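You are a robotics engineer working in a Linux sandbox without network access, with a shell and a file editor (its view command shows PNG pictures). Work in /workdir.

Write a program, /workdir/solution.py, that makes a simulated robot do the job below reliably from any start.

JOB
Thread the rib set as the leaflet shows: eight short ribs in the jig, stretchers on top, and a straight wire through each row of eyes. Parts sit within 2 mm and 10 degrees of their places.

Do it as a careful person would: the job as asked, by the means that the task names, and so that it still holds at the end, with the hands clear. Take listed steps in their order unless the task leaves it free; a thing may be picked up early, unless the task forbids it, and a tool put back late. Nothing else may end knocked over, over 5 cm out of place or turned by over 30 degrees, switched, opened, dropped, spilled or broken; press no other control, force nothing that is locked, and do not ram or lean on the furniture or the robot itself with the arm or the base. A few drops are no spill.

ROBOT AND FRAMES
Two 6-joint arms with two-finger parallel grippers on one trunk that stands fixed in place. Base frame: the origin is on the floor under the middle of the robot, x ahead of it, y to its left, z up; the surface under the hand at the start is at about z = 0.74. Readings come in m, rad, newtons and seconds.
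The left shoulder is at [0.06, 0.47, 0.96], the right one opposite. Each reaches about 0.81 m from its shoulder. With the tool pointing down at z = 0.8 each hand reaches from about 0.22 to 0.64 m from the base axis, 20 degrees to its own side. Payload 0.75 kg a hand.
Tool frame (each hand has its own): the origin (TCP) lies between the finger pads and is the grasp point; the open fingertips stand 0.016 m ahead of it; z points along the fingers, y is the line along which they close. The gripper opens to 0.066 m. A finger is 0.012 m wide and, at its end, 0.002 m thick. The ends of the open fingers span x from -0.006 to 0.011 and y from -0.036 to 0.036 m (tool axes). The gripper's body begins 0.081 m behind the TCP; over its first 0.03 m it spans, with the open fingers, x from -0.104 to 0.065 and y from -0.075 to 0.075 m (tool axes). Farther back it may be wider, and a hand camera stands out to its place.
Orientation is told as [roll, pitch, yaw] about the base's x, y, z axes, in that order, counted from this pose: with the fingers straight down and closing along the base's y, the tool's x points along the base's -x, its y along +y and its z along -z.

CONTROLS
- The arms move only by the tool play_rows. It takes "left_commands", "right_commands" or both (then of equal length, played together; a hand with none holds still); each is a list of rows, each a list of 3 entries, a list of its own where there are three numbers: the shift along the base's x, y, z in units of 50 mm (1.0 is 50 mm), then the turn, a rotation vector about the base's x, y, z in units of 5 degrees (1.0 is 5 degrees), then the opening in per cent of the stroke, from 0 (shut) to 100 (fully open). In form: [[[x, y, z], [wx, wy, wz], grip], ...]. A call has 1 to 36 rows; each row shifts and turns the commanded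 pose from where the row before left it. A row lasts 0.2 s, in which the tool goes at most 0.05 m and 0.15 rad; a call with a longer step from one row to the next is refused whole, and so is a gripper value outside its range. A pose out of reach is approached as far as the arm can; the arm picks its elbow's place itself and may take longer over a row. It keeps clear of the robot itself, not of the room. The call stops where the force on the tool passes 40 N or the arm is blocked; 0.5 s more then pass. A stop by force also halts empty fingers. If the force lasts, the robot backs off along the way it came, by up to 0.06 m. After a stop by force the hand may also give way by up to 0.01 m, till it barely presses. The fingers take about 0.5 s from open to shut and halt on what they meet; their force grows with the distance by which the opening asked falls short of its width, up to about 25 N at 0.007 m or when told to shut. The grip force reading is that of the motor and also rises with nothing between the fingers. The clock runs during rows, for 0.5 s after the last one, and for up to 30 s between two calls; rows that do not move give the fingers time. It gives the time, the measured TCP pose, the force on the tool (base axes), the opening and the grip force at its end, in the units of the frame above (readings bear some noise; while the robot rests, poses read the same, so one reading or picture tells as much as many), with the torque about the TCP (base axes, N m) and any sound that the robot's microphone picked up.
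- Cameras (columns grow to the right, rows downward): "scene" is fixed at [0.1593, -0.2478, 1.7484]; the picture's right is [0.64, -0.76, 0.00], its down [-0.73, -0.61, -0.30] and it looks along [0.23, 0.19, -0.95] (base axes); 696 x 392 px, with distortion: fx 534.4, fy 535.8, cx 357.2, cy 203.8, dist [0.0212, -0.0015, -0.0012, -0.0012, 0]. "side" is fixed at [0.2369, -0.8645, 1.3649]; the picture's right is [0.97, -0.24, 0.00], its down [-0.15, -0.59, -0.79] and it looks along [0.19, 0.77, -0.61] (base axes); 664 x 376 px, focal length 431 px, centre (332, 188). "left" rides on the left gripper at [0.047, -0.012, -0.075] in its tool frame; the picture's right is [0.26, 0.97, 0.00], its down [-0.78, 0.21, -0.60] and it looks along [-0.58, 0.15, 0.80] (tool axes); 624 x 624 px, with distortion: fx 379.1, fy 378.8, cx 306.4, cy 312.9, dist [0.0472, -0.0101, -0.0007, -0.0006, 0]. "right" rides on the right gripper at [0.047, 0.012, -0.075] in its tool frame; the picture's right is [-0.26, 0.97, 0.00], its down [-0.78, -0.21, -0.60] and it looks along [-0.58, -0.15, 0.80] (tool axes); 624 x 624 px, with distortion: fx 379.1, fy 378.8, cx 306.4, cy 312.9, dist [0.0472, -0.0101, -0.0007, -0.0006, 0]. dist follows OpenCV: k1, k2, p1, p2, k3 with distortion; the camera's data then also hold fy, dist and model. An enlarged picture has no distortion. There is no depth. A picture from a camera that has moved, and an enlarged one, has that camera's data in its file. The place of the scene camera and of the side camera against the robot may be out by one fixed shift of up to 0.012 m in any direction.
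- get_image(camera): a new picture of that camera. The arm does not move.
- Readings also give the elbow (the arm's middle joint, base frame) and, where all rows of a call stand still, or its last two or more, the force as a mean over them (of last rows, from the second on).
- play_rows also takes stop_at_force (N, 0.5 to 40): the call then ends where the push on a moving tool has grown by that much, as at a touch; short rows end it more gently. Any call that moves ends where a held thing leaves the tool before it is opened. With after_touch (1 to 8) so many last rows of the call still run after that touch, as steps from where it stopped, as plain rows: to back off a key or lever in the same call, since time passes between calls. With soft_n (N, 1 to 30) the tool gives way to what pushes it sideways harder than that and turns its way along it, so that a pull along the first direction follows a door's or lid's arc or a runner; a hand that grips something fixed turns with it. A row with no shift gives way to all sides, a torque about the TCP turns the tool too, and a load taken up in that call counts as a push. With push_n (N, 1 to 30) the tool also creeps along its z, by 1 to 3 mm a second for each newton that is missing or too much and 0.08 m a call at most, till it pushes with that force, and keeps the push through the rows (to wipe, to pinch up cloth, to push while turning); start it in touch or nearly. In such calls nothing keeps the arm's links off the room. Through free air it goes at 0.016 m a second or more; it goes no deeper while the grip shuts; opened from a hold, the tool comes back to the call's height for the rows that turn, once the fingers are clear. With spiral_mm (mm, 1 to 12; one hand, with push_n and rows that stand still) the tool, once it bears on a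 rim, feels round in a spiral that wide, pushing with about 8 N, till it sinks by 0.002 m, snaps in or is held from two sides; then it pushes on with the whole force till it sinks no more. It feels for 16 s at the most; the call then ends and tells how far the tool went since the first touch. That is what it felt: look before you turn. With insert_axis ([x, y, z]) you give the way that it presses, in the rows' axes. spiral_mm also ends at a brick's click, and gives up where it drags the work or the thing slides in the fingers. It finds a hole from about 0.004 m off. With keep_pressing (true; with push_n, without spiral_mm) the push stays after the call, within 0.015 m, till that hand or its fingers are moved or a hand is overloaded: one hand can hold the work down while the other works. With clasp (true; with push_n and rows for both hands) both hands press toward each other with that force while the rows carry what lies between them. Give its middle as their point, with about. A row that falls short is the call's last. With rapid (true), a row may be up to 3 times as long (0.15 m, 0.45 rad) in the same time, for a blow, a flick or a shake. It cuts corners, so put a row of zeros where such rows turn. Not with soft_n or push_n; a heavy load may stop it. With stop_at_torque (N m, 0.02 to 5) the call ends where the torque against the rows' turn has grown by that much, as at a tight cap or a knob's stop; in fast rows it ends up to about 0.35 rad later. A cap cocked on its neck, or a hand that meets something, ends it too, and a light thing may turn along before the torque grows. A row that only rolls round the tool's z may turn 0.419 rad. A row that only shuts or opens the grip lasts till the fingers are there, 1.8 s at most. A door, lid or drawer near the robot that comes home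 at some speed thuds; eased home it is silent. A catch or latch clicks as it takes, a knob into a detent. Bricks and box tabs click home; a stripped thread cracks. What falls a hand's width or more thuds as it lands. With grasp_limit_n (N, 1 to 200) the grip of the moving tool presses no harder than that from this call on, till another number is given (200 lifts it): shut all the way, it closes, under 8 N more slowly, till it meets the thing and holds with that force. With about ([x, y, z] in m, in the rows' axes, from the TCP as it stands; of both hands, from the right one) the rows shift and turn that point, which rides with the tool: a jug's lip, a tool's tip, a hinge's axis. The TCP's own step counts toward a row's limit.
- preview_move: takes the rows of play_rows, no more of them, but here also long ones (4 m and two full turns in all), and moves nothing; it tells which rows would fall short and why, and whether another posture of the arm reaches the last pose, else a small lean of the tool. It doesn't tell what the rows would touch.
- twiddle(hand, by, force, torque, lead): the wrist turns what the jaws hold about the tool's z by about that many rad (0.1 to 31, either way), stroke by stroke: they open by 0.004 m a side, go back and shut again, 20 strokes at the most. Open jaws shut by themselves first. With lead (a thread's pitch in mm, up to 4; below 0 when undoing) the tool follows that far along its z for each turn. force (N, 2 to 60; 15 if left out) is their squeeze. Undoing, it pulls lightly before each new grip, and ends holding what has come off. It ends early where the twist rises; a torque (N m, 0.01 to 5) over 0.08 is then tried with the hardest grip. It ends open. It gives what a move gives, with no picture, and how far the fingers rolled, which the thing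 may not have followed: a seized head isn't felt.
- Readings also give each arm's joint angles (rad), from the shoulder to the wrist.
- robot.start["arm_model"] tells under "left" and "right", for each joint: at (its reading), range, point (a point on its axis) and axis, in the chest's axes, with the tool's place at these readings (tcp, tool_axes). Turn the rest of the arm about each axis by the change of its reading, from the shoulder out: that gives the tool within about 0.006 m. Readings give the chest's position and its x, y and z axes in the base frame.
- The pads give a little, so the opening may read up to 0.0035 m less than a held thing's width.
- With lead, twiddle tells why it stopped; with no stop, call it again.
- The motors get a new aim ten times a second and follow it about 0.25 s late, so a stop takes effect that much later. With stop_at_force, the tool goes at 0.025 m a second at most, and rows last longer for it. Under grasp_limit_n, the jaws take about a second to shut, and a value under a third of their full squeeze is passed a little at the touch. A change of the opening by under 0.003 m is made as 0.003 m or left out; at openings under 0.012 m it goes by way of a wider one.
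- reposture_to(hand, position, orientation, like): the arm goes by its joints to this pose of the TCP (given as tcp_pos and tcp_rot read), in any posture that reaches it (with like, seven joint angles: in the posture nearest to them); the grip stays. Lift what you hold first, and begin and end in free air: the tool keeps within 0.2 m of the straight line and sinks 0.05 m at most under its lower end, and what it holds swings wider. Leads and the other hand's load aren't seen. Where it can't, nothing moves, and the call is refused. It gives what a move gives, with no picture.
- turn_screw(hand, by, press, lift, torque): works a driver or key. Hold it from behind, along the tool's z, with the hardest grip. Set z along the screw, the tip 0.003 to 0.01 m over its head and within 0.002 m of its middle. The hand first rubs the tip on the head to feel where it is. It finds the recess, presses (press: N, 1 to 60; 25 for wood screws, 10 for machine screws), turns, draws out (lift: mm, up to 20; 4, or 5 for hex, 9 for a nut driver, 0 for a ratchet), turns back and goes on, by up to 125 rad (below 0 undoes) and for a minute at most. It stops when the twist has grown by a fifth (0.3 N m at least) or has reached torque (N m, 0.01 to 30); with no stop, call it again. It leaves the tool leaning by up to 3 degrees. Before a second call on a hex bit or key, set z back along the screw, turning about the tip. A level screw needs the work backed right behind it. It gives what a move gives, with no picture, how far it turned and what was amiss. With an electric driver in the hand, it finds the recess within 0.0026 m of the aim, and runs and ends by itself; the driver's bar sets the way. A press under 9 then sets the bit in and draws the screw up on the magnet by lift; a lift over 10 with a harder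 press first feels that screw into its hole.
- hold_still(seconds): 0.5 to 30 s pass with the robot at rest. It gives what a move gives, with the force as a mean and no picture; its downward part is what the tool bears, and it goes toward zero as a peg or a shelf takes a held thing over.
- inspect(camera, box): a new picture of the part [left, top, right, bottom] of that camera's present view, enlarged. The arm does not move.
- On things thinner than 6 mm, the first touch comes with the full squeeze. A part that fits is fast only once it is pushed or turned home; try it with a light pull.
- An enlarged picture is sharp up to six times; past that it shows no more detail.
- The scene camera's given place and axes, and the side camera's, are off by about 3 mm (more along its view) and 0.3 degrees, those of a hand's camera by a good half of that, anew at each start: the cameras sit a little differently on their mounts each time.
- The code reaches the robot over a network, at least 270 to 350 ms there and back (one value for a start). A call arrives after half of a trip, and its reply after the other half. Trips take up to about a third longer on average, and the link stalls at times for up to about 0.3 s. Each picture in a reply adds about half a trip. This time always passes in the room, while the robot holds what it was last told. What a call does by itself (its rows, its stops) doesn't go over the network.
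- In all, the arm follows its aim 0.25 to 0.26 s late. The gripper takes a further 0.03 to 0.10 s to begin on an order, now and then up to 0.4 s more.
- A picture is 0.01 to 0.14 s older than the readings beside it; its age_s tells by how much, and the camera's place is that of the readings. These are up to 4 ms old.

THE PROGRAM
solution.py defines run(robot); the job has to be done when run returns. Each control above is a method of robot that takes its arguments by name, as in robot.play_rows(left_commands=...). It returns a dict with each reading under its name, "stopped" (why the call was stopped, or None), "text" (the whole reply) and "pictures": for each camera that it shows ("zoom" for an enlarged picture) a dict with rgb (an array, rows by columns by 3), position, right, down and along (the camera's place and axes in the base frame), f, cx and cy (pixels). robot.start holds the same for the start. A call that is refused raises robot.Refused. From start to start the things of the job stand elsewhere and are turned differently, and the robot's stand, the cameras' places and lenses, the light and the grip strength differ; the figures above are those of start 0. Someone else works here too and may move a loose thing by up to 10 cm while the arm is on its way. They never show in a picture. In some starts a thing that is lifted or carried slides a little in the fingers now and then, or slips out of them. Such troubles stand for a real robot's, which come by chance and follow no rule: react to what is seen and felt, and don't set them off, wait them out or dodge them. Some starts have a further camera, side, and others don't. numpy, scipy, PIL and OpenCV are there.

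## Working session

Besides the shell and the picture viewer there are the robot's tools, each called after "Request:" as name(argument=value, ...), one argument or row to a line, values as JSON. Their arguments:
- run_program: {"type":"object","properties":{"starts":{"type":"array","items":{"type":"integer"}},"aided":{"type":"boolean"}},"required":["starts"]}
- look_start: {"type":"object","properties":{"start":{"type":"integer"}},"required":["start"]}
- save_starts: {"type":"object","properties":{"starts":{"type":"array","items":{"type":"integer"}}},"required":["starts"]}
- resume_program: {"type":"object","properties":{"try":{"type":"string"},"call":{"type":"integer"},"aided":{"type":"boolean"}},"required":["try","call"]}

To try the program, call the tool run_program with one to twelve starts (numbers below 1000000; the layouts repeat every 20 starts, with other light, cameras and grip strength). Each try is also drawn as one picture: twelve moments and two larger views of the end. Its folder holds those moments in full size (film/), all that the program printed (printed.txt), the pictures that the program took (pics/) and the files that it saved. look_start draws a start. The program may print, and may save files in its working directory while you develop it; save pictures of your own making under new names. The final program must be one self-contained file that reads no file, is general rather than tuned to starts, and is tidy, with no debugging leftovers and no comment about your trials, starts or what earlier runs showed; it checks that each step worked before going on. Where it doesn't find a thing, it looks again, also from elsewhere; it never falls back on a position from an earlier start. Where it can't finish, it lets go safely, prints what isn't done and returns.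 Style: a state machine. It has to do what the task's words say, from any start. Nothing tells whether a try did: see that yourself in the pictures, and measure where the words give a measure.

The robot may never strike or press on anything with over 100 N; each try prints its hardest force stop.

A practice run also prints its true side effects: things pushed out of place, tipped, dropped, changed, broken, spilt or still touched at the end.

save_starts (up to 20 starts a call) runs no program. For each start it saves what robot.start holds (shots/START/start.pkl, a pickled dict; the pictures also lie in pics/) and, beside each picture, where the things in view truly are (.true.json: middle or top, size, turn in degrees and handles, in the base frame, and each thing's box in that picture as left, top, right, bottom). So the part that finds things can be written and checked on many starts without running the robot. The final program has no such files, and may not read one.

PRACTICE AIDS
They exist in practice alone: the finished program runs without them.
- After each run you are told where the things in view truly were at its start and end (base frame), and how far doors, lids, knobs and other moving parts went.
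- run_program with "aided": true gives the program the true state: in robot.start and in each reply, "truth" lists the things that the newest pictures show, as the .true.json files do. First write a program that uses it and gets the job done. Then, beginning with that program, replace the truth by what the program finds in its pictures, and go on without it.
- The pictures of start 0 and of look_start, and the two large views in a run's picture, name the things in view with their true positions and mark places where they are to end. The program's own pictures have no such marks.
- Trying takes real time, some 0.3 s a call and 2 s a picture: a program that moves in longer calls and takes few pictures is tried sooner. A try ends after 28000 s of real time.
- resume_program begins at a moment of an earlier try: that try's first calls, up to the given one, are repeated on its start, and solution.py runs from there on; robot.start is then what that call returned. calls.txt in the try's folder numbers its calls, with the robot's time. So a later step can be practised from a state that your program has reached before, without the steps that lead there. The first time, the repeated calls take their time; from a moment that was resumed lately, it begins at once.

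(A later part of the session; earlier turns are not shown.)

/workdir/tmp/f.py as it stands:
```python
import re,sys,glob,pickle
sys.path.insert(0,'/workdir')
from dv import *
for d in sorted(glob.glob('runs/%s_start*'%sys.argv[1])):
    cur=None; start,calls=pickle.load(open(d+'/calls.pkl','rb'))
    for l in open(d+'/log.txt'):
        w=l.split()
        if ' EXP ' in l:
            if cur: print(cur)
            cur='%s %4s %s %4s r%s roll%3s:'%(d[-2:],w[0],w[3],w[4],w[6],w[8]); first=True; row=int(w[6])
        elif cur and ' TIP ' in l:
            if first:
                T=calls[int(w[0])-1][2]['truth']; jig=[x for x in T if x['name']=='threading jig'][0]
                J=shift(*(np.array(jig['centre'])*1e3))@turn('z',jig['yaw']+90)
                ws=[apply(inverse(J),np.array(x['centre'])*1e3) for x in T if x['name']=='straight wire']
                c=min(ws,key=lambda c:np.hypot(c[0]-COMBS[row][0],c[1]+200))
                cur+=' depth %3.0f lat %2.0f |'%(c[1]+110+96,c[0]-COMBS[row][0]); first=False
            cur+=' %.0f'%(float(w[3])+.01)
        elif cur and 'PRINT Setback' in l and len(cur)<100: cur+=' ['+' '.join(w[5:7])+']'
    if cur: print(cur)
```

View /workdir/tmp/s1.png

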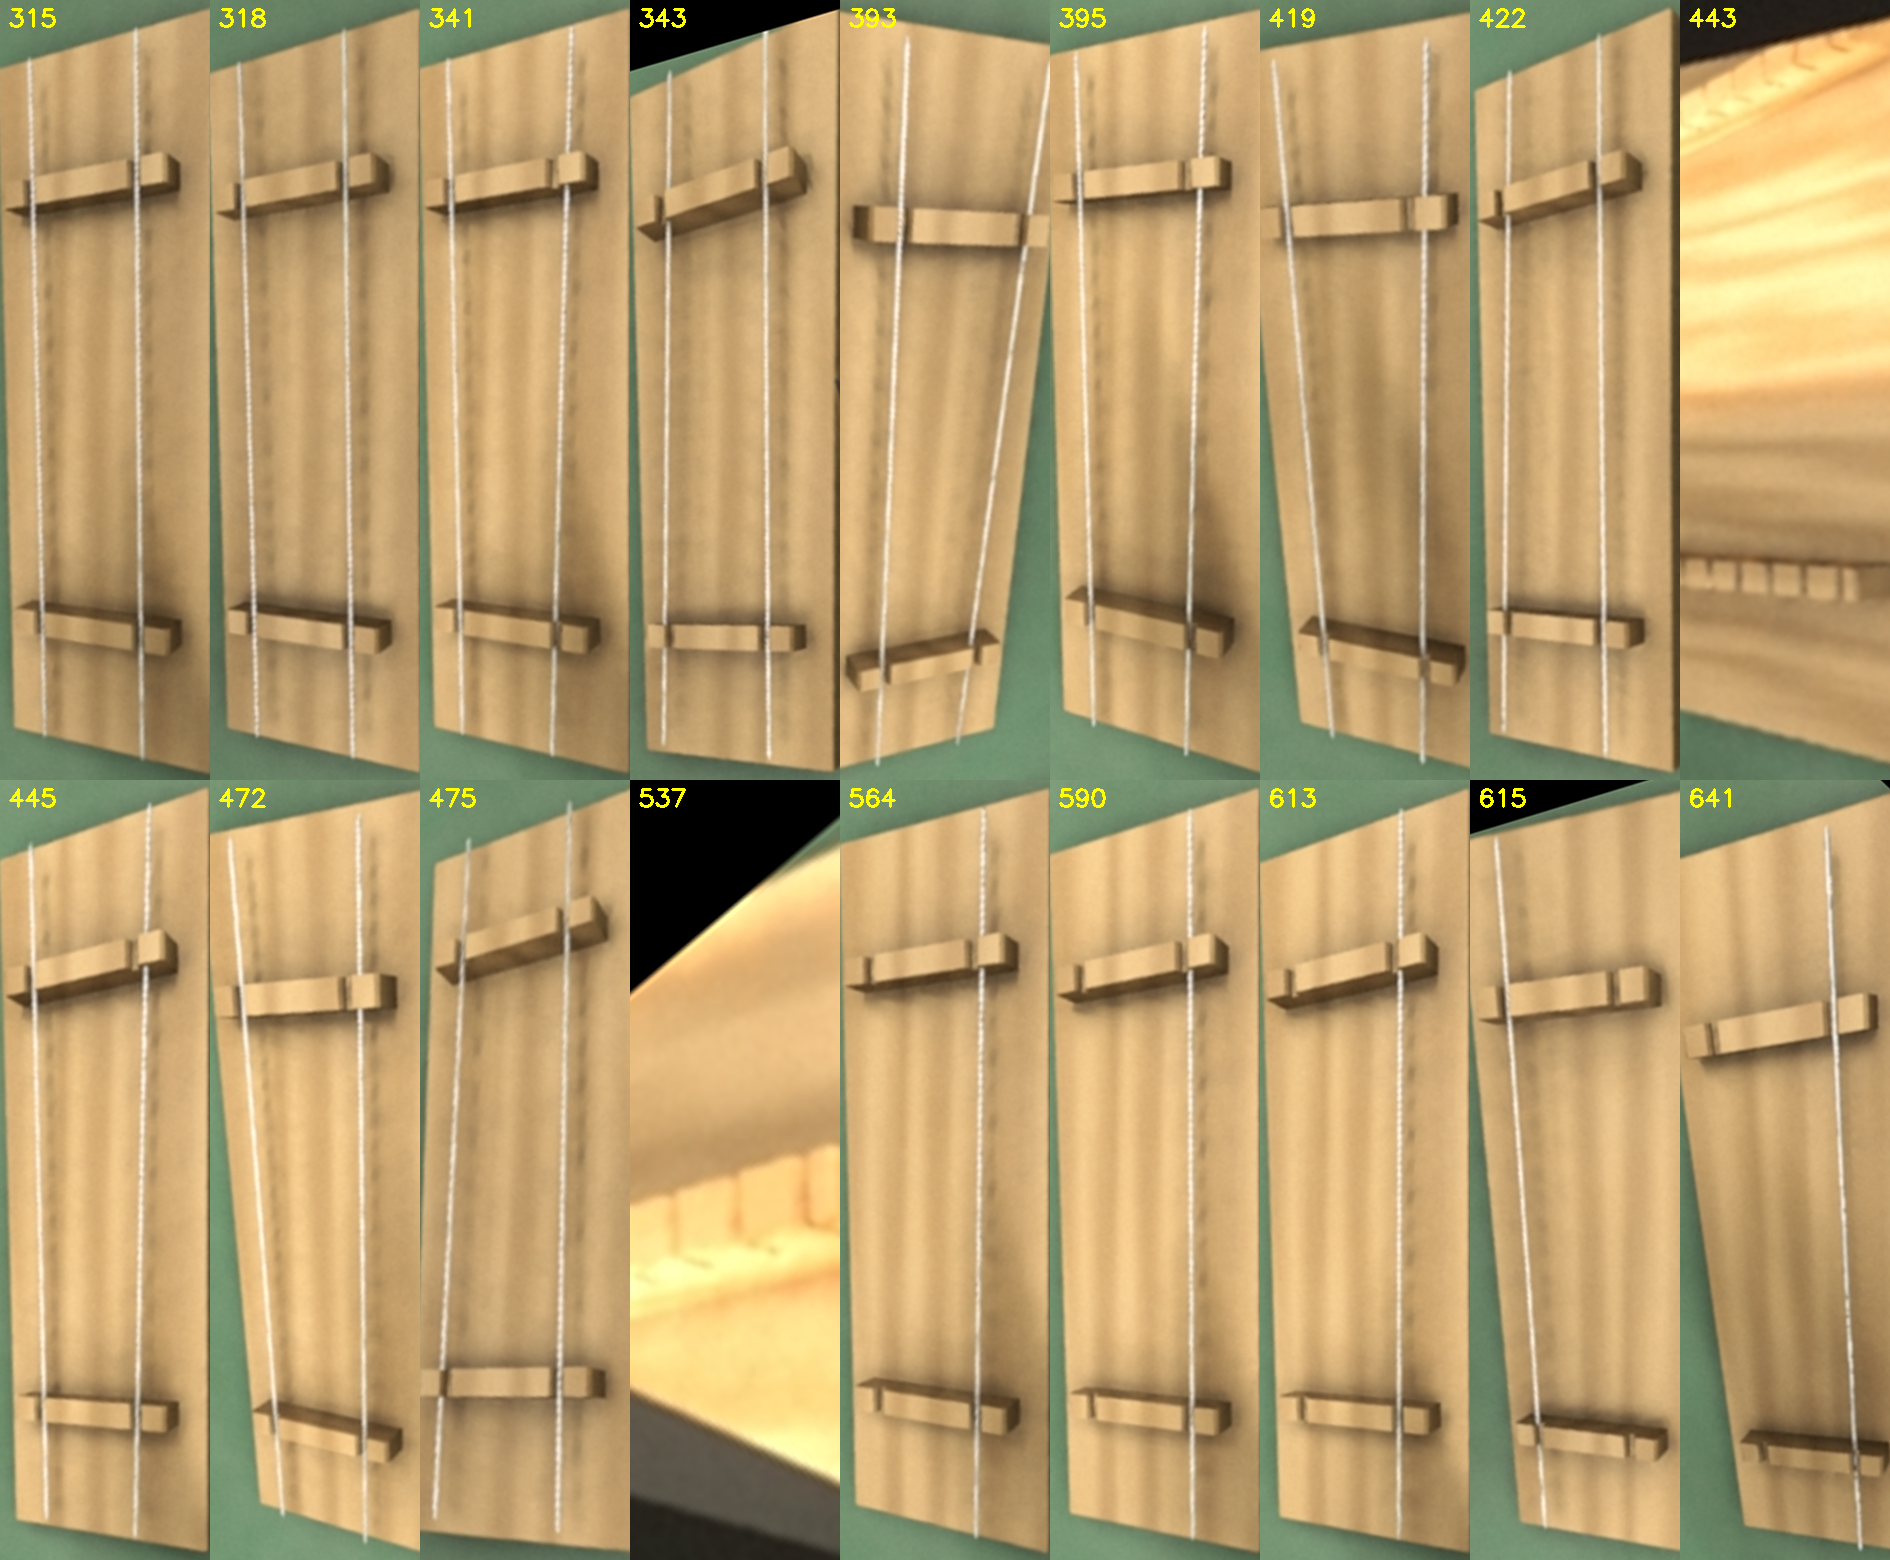

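View /workdir/tmp/s2.png

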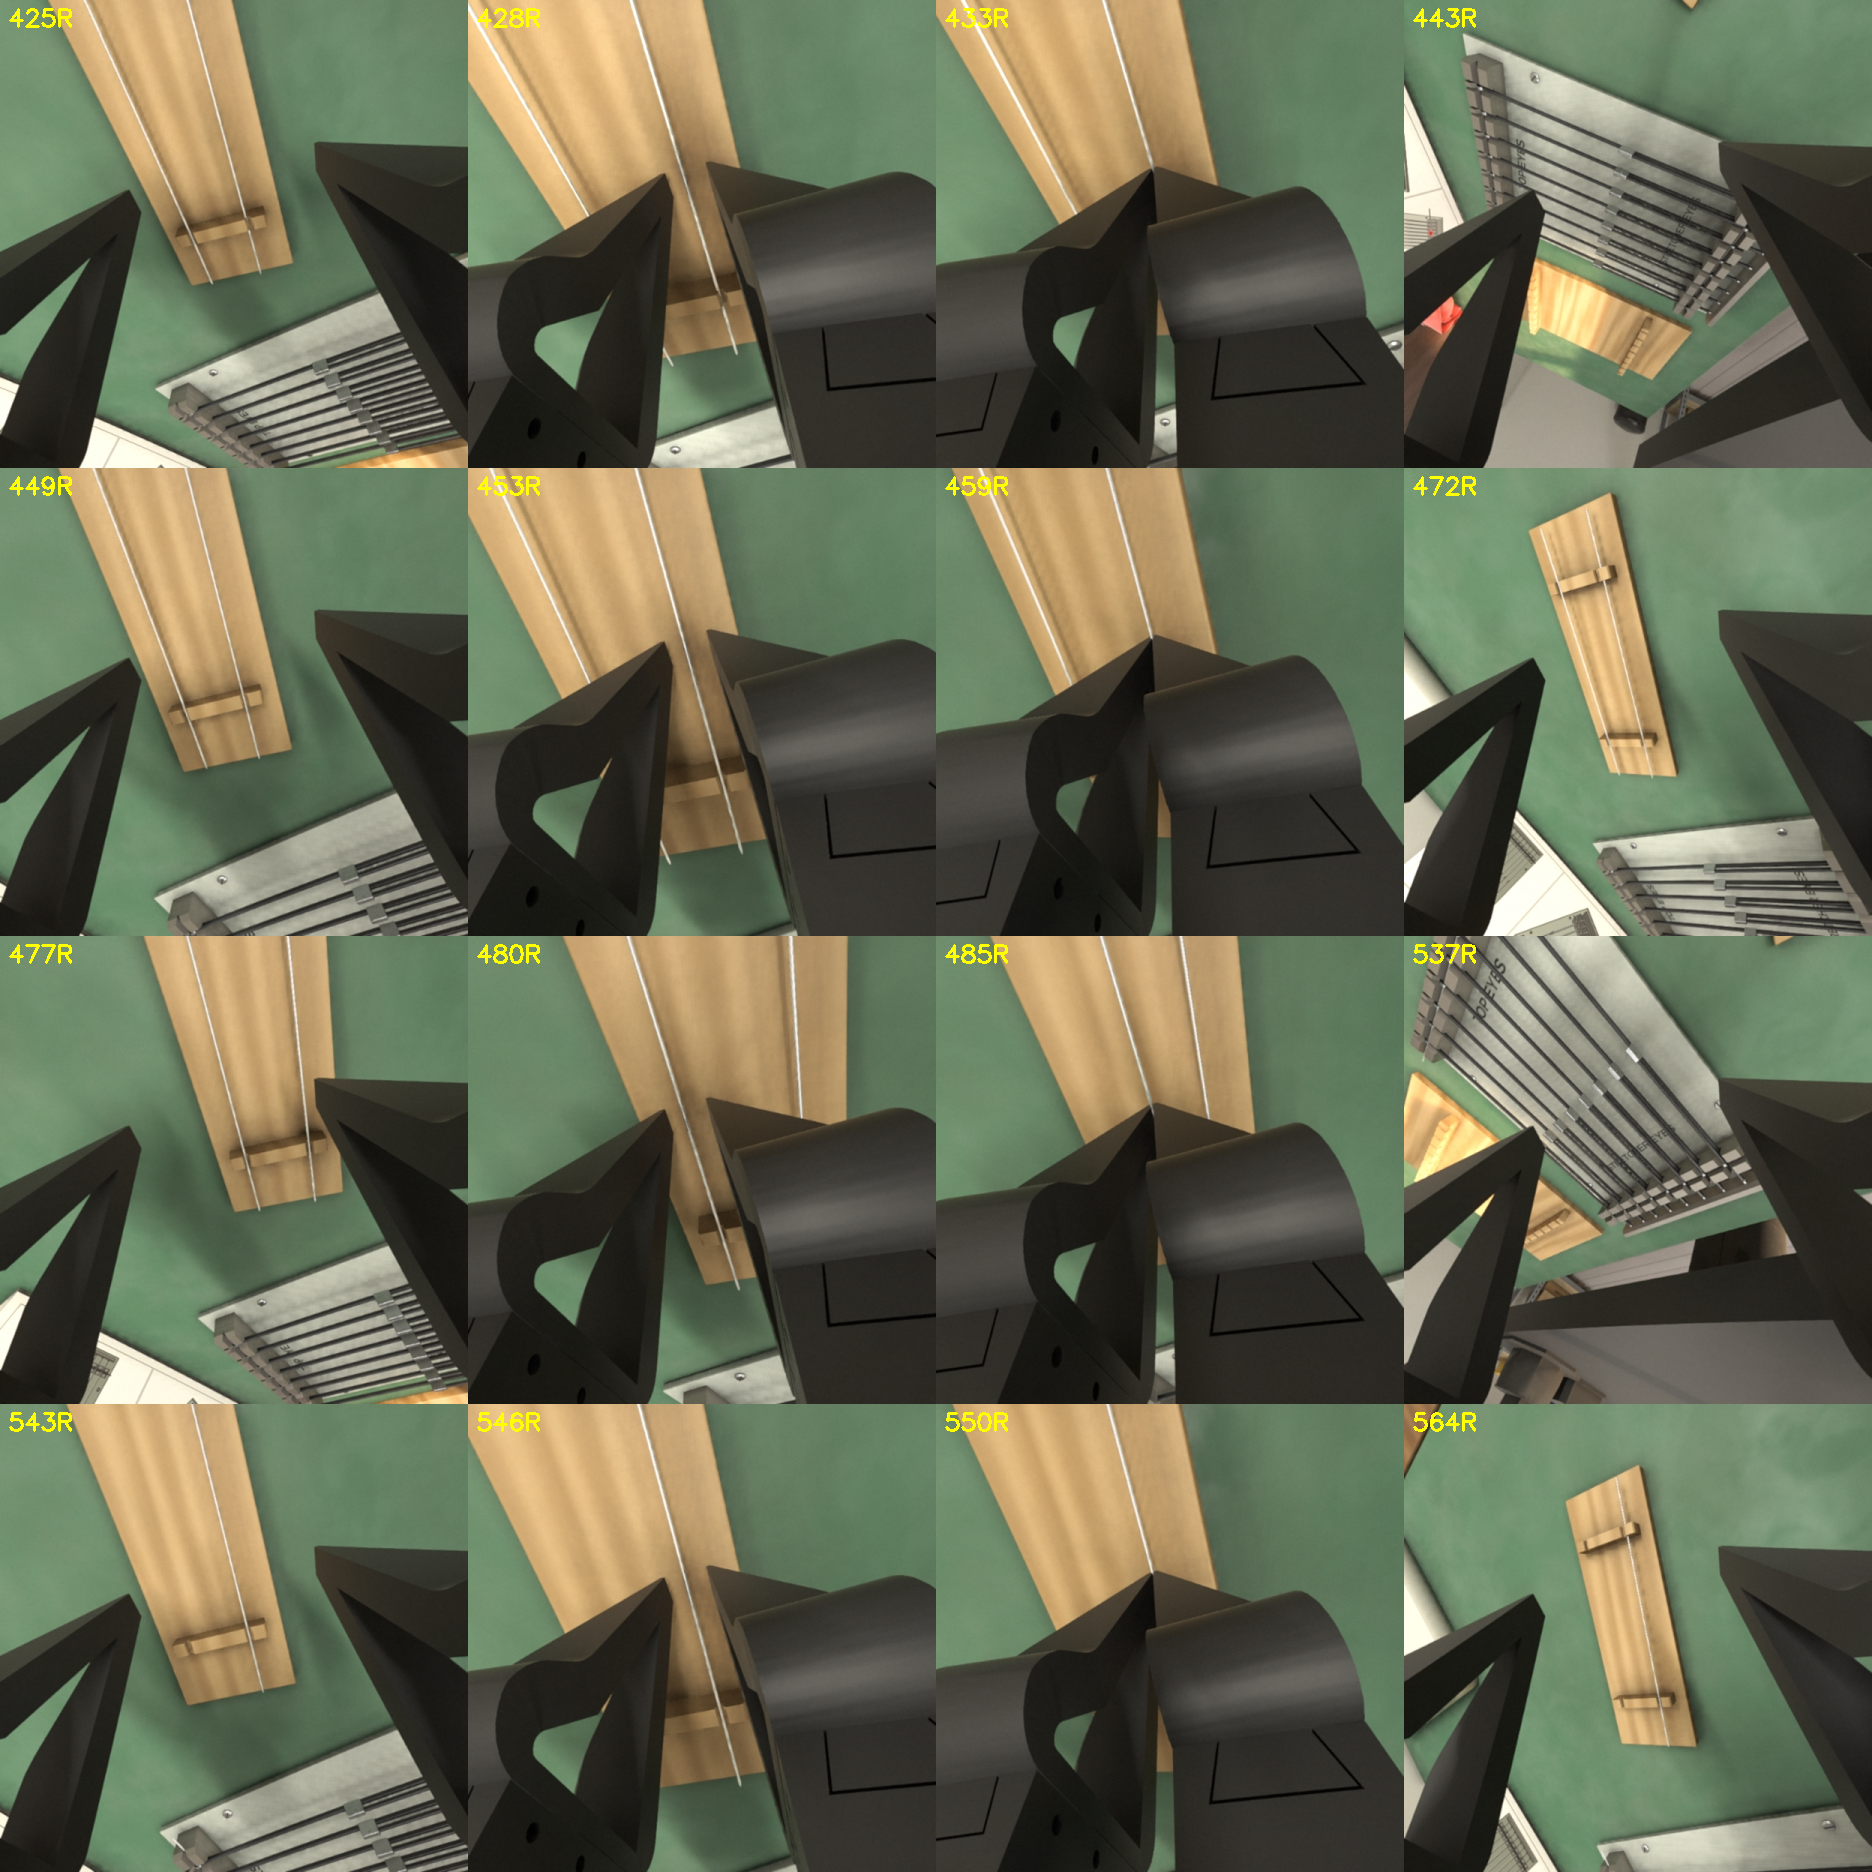

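```bash
cd /workdir && ls -lt tmp/exp*.py | head; ls -d runs/* | sed 's/runs\///' | tr '\n' ' ' | tail -c 2600; echo; for f in exp9 exp10 exp11_body exp12; do echo "=========== $f"; cut -c1-230 tmp/$f.py | head -90; done
```

```text
-rw-r--r-- 1 agent agent 2958 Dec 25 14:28 tmp/exp11.py
-rw-r--r-- 1 agent agent 2186 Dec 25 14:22 tmp/exp12.py
-rw-r--r-- 1 agent agent 2995 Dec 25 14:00 tmp/exp11_body.py
-rw-r--r-- 1 agent agent 2950 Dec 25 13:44 tmp/exp10.py
-rw-r--r-- 1 agent agent 1711 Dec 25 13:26 tmp/exp9.py
-rw-r--r-- 1 agent agent 1092 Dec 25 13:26 tmp/exp9_head.py
-rw-r--r-- 1 agent agent  457 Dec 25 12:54 tmp/exp8.py
-rw-r--r-- 1 agent agent  653 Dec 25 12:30 tmp/exp7.py
-rw-r--r-- 1 agent agent  761 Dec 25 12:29 tmp/exp6.py
-rw-r--r-- 1 agent agent 3447 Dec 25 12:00 tmp/exp5.py
1_start13 011_start14 011_start15 011_start16 011_start17 011_start18 011_start19 011_start20 011_start21 011_start22 011_start23 012_start24 012_start25 012_start26 012_start27 012_start28 012_start29 012_start30 012_start31 012_start32 012_start33 012_start34 012_start35 013_start36 013_start37 013_start38 013_start39 013_start40 013_start41 013_start42 013_start43 013_start44 013_start45 013_start46 013_start47 014_start44 015_start48 015_start49 015_start50 015_start51 015_start52 015_start53 015_start54 015_start55 015_start58 015_start62 015_start64 015_start66 016_start49 016_start54 016_start55 016_start58 016_start60 016_start61 016_start63 016_start65 016_start67 016_start68 016_start69 016_start70 017_start100 017_start101 017_start102 017_start103 017_start104 017_start105 017_start106 017_start107 017_start108 017_start109 017_start110 017_start111 018_start1012 018_start128746 018_start20433 018_start250088 018_start300675 018_start451236 018_start590817 018_start6540 018_start733358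 018_start77154 018_start864202 018_start999979 019_start1012 020_start1012 021_start1012 022_start1012 023_start1012 024_start10 024_start12 024_start13 024_start2 024_start3 024_start4 024_start5 024_start6 026_start1012 027_start1012 028_start1012 028_start22 028_start26 028_start28 028_start31 028_start37 028_start40 028_start46 028_start66 028_start77154 029_start1012 029_start23 029_start24 029_start25 029_start29 029_start30 029_start42 029_start86 030_start24 031_start10 031_start1012 031_start13 031_start2 031_start24 031_start3 031_start5 031_start6 032_start10 032_start2 033_start10 033_start13 033_start2 033_start24 033_start3 033_start5 033_start6 034_start5 035_start10 035_start13 035_start2 035_start24 035_start6 036_start103312 036_start15603 036_start201 036_start27804 036_start33305 036_start4302 036_start48906 036_start52007 036_start69108 036_start70409 036_start81110 036_start92211 039_start103312 039_start114413 039_start125514 039_start136615 039_start147716 039_start158817 039_start169918 039_start171019 039_start182120 039_start193232 039_start204346 039_start215458 040_start226501 040_start237602 040_start248703 040_start259804 040_start261905 040_start272007 040_start283108 040_start294209 040_start305310 040_start316411 040_start327526 040_start338640 044_start103312 044_start125514 044_start171019 044_start237602 044_start259804 044_start316411 044_start327526 044_start338640 045_start410720 045_start421821 045_start432922 045_start443023 045_start454124 045_start465225 045_start476326 045_start487427 045_start498528 045_start509629 
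=========== exp9

def _tr(tag):
    r=_H.calls[-1][2]
    _print(tag,'F',r.get('right_contact_force'),*['%s %s y%.0f t%.0f z%s;'%(x['name'][0],np.round(np.array(x['centre'])*1e3).astype(int),x['yaw'],x.get('tilt',0),np.round(np.array(x['foot_top_z'])*1e3-740).astype(int)) for x in r.
def _setup(robot):
    j=Job(robot); a=j.right; a.grip(15); a.move(a.tool@shift(z=-40),pace=14); a.travel(shift(330,-280,1000)@DOWN,STROKE)
    pics={n:robot.get_image(camera=n)['pictures'][n] for n in ('scene','right')}; robot.start=dict(robot.start,pictures=pics)
    a.calibrate(a.view(pics['right'])); c=ColourMap([View(pics['scene']),a.view(pics['right'])]); j.wire_rack.place_by(c); j.jig.place_by(c)
    return j,a,j.wire_rack
def _wires(j):
    t=j.wire_rack; sights=j.overviews(t,[j.right]); out=[]
    for y in WIRE_SLOTS:
        w=Wire.find(t,shift(0,y,WIRE_SEAT),sights)
        if w:
            off=apply(w.place,[(-70,0,0),(70,0,0)])-[(-70,y,WIRE_SEAT),(70,y,WIRE_SEAT)]; _print('wire',y,off.ravel()); out.append((w,off[:,1]))
    return out
def _main(robot):
    j,a,t=_setup(robot); w,off=max(_wires(j),key=lambda o:np.abs(o[1]).max()); way=2*np.abs(off).argmax()-1
    poses=[w.place@shift(way*102)@turn('x',lean)@turn('z',yaw)@DOWN@shift(-PAD_MIDDLE,0,-FINGER_END) for lean in (0,-10,10) for yaw in (90,-90)]
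    p=max(poses,key=lambda p:j.ease(a,t,p)); j.visit(a,t,shift(z=30)@p,STROKE); j.locate(t,a.view()); a.grip(0)
    g=lambda z:j.atlas.goal(t,a,shift(z=z)@p)
    a.move(g(5),pace=8); a.settle(g(5)); _tr('above')
    for z in (0,-2,-4,-6,-3,0,5,25):
        a.move(g(z),pace=3,free=False); _tr('z %d miss %.1f'%(z,(a.tool-g(z))[2,3]))
    _wires(j)
=========== exp10

class Exp(Job):
    def look(s,wire):
        a,t=s.right,s.wire_rack
        t.disturb(3); v=a.view(); f=s.locate(t,v)
        ok=wire.fit([(v,f)],spread((1,1,0.5),(0.06,0.003,0.015)))
        return inverse(f)@inverse(a.mount),ok
    def run(s):
        _H.overlays=False
        rng=np.random.default_rng(int(abs(s.robot.start['left_tcp_pos'][0])*1e4))
        s.calibrate(); a,t=s.right,s.wire_rack; s.row=0; n=0; dead=[]; N=96; tally={0:[0,0],2:[0,0]}
        s.make_sure(a,s.jig,wire_seat(0)@Wire.grip(WIRE_END,0))
        for k in range(6):
          try:
            sights=s.overviews(t,[a]); wires=[]
            for y in WIRE_SLOTS:
                w=Wire.find(t,shift(0,y,WIRE_SEAT),sights)
                if w and y not in dead: wires+=[w,Wire(t,w.place@turn('z',180))]
            if not wires: break
            s.plan_wire(wires); w=s.part; grip=Wire.grip(Wire.HOLD,s.lean); slot=18*np.sign(w.place[1,3])
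            s.visit(a,t,w.place@grip@shift(z=-55),STROKE); v=a.view(); s.aim_at(w,[(v,s.locate(t,v))]); a.grip(15)
            g=s.atlas.goal(t,a,w.place@grip); a.move(g@shift(z=-14),g,pace=14)
            s.look(w)
            while n<N:
                n+=1; m=2 if n<=72 else 0
                dy,dyaw=m*(-1)**n,rng.uniform(0.7,1.9)*(-1)**(n//2)
                g=s.atlas.goal(t,a,w.place@shift(Wire.HOLD,dy)@turn('z',dyaw)@shift(-Wire.HOLD)@grip)
                a.move(g,pace=8); a.settle(g,1.5,0.012)
                h0=s.atlas.hand(t,a); tool0=a.tool; rel=inverse(w.place)@h0
                ey=apply(rel,(PAD_MIDDLE,0,FINGER_END-4)); eyaw=np.degrees(np.arctan2(-rel[1,0],-rel[0,0]))
                a.squeeze=3; a.grip(0); wd=a.width; jig=(inverse(tool0)@a.tool)[1,3]; a.squeeze=200; a.grip(15)
                h1,ok=s.look(w)
                kick=inverse(tool0@inverse(h0))@(a.tool@inverse(h1))
                ends=apply(kick,[(-70,0,0),(70,0,0)])[:,1]
                off=apply(w.place,[(-70,0,0),(70,0,0)])-(0,slot,WIRE_SEAT)
                _log('CYCLE m',m,'err %.2f %.2f %.2f'%(ey[1],eyaw,ey[2]),'w %.1f jig %.2f'%(wd,jig),'kick %.2f %.2f'%tuple(ends),'off %.2f %.2f'%tuple(off[:,1]),ok)
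                tally[m][0]+=1
                if np.abs(off[:,1]).max()>1.4 or not ok:
                    a.squeeze=3; a.grip(0); p=a.tool; a.move(shift(z=10)@p,pace=8); a.view()
                    T=_H.calls[-1][2].get('truth') or []; H=[x for x in T if x['name']=='wire holder']
                    stuck=bool(H and H[0]['tilt']>2)
                    _log('SUSPECT m',m,'stuck',stuck); a.move(p,pace=4); a.squeeze=200; a.grip(15)
                    if stuck: dead.append(slot); tally[m][1]+=1
                    break
            a.move(a.tool@shift(z=-40),pace=14); t.disturb(10)
            if n>=N: break
          except Trouble as e:
            _log('TROUBLE',e); a.squeeze=200; a.grip(15); a.move(a.tool@shift(z=-40),pace=14); t.disturb(10)
        s.park(a); _print(tally)
def _main(robot): Exp(robot).run()
=========== exp11_body

class Exp(Job):
    def look(s,wire):
        a,t=s.right,s.wire_rack
        t.disturb(3); v=a.view(); f=s.locate(t,v)
        ok=wire.fit([(v,f)],spread((1,1,0.5),(0.06,0.003,0.015)))
        return inverse(f)@inverse(a.mount),ok
    def run(s):
        _H.overlays=False
        rng=np.random.default_rng(int(abs(s.robot.start['left_tcp_pos'][0])*1e4))
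        s.calibrate(); a,t=s.right,s.wire_rack; s.row=0; n=0; dead=[]; N=NN; tally={m:[0,0,0] for m in MODES}
        s.make_sure(a,s.jig,wire_seat(0)@Wire.grip(WIRE_END,0))
        for k in range(6):
          try:
            sights=s.overviews(t,[a]); wires=[]
            for y in WIRE_SLOTS:
                w=Wire.find(t,shift(0,y,WIRE_SEAT),sights)
                if w and y not in dead: wires+=[w,Wire(t,w.place@turn('z',180))]
            if not wires: break
            s.plan_wire(wires); w=s.part; grip=Wire.grip(Wire.HOLD,s.lean); slot=18*np.sign(w.place[1,3])
            s.visit(a,t,w.place@grip@shift(z=-55),STROKE); v=a.view(); s.aim_at(w,[(v,s.locate(t,v))]); a.grip(15)
            g=s.atlas.goal(t,a,w.place@grip); a.move(g@shift(z=-14),g,pace=14)
            s.look(w)
            while n<N:
                n+=1; m=MODES[n%len(MODES)]
                dy,dyaw=0,rng.uniform(0.9,1.9)*rng.choice([-1,1])
                g=s.atlas.goal(t,a,w.place@shift(Wire.HOLD,dy)@turn('z',dyaw)@shift(-Wire.HOLD)@grip)
                a.move(g,pace=8); a.settle(g,1.5,0.012)
                h0=s.atlas.hand(t,a); tool0=a.tool; rel=inverse(w.place)@h0
                ey=apply(rel,(PAD_MIDDLE,0,FINGER_END-4)); eyaw=np.degrees(np.arctan2(-rel[1,0],-rel[0,0]))
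                a.squeeze=200; a.grip(m); wd=a.width; jig=_H.calls[-1][2]['right_finger_force']; a.squeeze=200; a.grip(15)
                h1,ok=s.look(w)
                kick=inverse(tool0@inverse(h0))@(a.tool@inverse(h1))
                ends=apply(kick,[(-70,0,0),(70,0,0)])[:,1]
                off=apply(w.place,[(-70,0,0),(70,0,0)])-(0,slot,WIRE_SEAT)
                _log('CYCLE m',m,'err %.2f %.2f %.2f'%(ey[1],eyaw,ey[2]),'w %.1f jig %.2f'%(wd,jig),'kick %.2f %.2f'%tuple(ends),'off %.2f %.2f'%tuple(off[:,1]),ok)
                tally[m][0]+=1
                if np.abs(off[:,1]).max()>1.4 or not ok:
                    a.squeeze=3; a.grip(0); p=a.tool; a.move(shift(z=10)@p,pace=8); a.view()
                    T=_H.calls[-1][2].get('truth') or []; H=[x for x in T if x['name']=='wire holder']
                    stuck=bool(H and H[0]['tilt']>2)
                    _log('SUSPECT m',m,'stuck',stuck); a.move(p,pace=4); a.squeeze=200; a.grip(15)
                    tally[m][2-stuck]+=1
                    if stuck: dead.append(slot)
                    break
            a.move(a.tool@shift(z=-40),pace=14); t.disturb(10)
            if n>=N: break
          except Trouble as e:
            _log('TROUBLE',e); a.squeeze=200; a.grip(15); a.move(a.tool@shift(z=-40),pace=14); t.disturb(10)
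        s.park(a); _print(tally)
def _main(robot): Exp(robot).run()
=========== exp12

def _tr(tag):
    r=_H.calls[-1][2]
    _print(tag,'F',r.get('right_contact_force'),*['%s %s y%.0f t%.0f z%s;'%(x['name'][0],np.round(np.array(x['centre'])*1e3).astype(int),x['yaw'],x.get('tilt',0),np.round(np.array(x['foot_top_z'])*1e3-740).astype(int)) for x in r.
def _setup(robot):
    j=Job(robot); a=j.right; a.grip(15); a.move(a.tool@shift(z=-40),pace=14); a.travel(shift(330,-280,1000)@DOWN,STROKE)
    pics={n:robot.get_image(camera=n)['pictures'][n] for n in ('scene','right')}; robot.start=dict(robot.start,pictures=pics)
    a.calibrate(a.view(pics['right'])); c=ColourMap([View(pics['scene']),a.view(pics['right'])]); j.wire_rack.place_by(c); j.jig.place_by(c)
    return j,a,j.wire_rack
def _wires(j):
    t=j.wire_rack; sights=j.overviews(t,[j.right]); out=[]
    for y in WIRE_SLOTS:
        w=Wire.find(t,shift(0,y,WIRE_SEAT),sights)
        if w:
            off=apply(w.place,[(-70,0,0),(70,0,0)])-[(-70,y,WIRE_SEAT),(70,y,WIRE_SEAT)]; _print('wire',y,off.ravel()); out.append((w,off[:,1]))
    return out

def _off(j,w):
    a,t=j.right,j.wire_rack; t.disturb(6); v=a.view(); f=j.locate(t,v)
    w.fit([(v,f)],spread((1,1,0.3),(0.06,0.002,0.015)))
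    y=18*np.sign(w.place[1,3]); s=np.sign(w.place[0,0])
    return apply(w.place,[(-70*s,0,0),(70*s,0,0)])[:,1]-y
def _main(robot):
    j,a,t=_setup(robot); w,off=max(_wires(j),key=lambda o:np.abs(o[1]).max()); way=2*np.abs(off).argmax()-1; d=np.sign(off[np.abs(off).argmax()])
    for X,trials in ((-18,[(2,0),(-2,0),(4,0),(-4,0),(7,0),(-7,0)]),(52,[(0,5),(0,-5),(4,0),(-4,0),(7,0),(-7,0)])):
        g0=max([shift(way*X)@turn('z',r)@Wire.grip(0,l) for r in (0,180) for l in (-15,0)],key=lambda g:j.ease(a,t,w.place@g))
        j.visit(a,t,w.place@g0@shift(z=-45),STROKE); j.locate(t,a.view()); a.grip(15)
        for skew,push in trials:
            rel=w.place@shift(way*X,-d*push)@turn('z',-d*way*skew)@shift(-way*X)@g0
            g=j.atlas.goal(t,a,rel); a.move(g,pace=10); a.settle(g,1.5,0.012)
            a.grip(0); a.grip(15); _print(X,skew,push,_off(j,w),np.round(heading(t.rest)))
        a.move(a.tool@shift(z=-40),pace=14)
    _wires(j)
```

```bash
cd /workdir && cmp solution.py tmp/final_v4.py && echo same && wc -l solution.py && ls && ls tries 2>/dev/null | tail -15; cat tmp/ends.py
```

```text
same
1628 solution.py
__pycache__
an1.py
an2.py
an3.py
an4.py
an5.py
an6.py
ba0.py
ba1.py
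build.sh
devlib.py
dv.py
e1.py
e2.py
err1.py
fing.py
fing2.py
fing3.py
fing4.py
fing5.py
fing6.py
hold1.py
hold2.py
hold3.py
jig2.py
kin0.py
kin1.py
models.py
mont.py
pics
plot.py
replay.py
runlib.py
runs
shapefit.py
shots
show.py
sim.py
solution.py
src
start0
t1.py
t10.py
t11.py
t12.py
t2.py
t3.py
t4.py
t5.py
t6.py
t7.py
t8.py
t9.py
tmp
vis0.py
vis1.py
vis2.py
wh1.py
import sys,glob,cv2,numpy as np
run=sys.argv[1]; ds=sorted(glob.glob(f'runs/{run}_start*'))
ims=[]
for d in ds:
    p=sorted(glob.glob(d+'/pics/*.png'),key=lambda s:int(s.split('/')[-1].split('_')[0]))[-1]
    im=cv2.imread(p); im=np.clip(255*(im/255.)**.8,0,255).astype(np.uint8)
    cv2.putText(im,d.split('_')[-1],(8,26),0,.8,(0,255,255),2); ims.append(im)
while len(ims)%6: ims.append(np.zeros_like(ims[0]))
for k in range(0,len(ims),6):
    cv2.imwrite(f'tmp/ends{k//6}.png',np.vstack([np.hstack(ims[k:k+3]),np.hstack(ims[k+3:k+6])]))
```

```bash
cd /workdir && python3 tmp/ends.py 045 && ls -la tmp/ends*.png
```

```text
-rw-r--r-- 1 agent agent 3451992 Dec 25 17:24 tmp/ends0.png
-rw-r--r-- 1 agent agent 2271378 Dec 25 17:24 tmp/ends1.png
```

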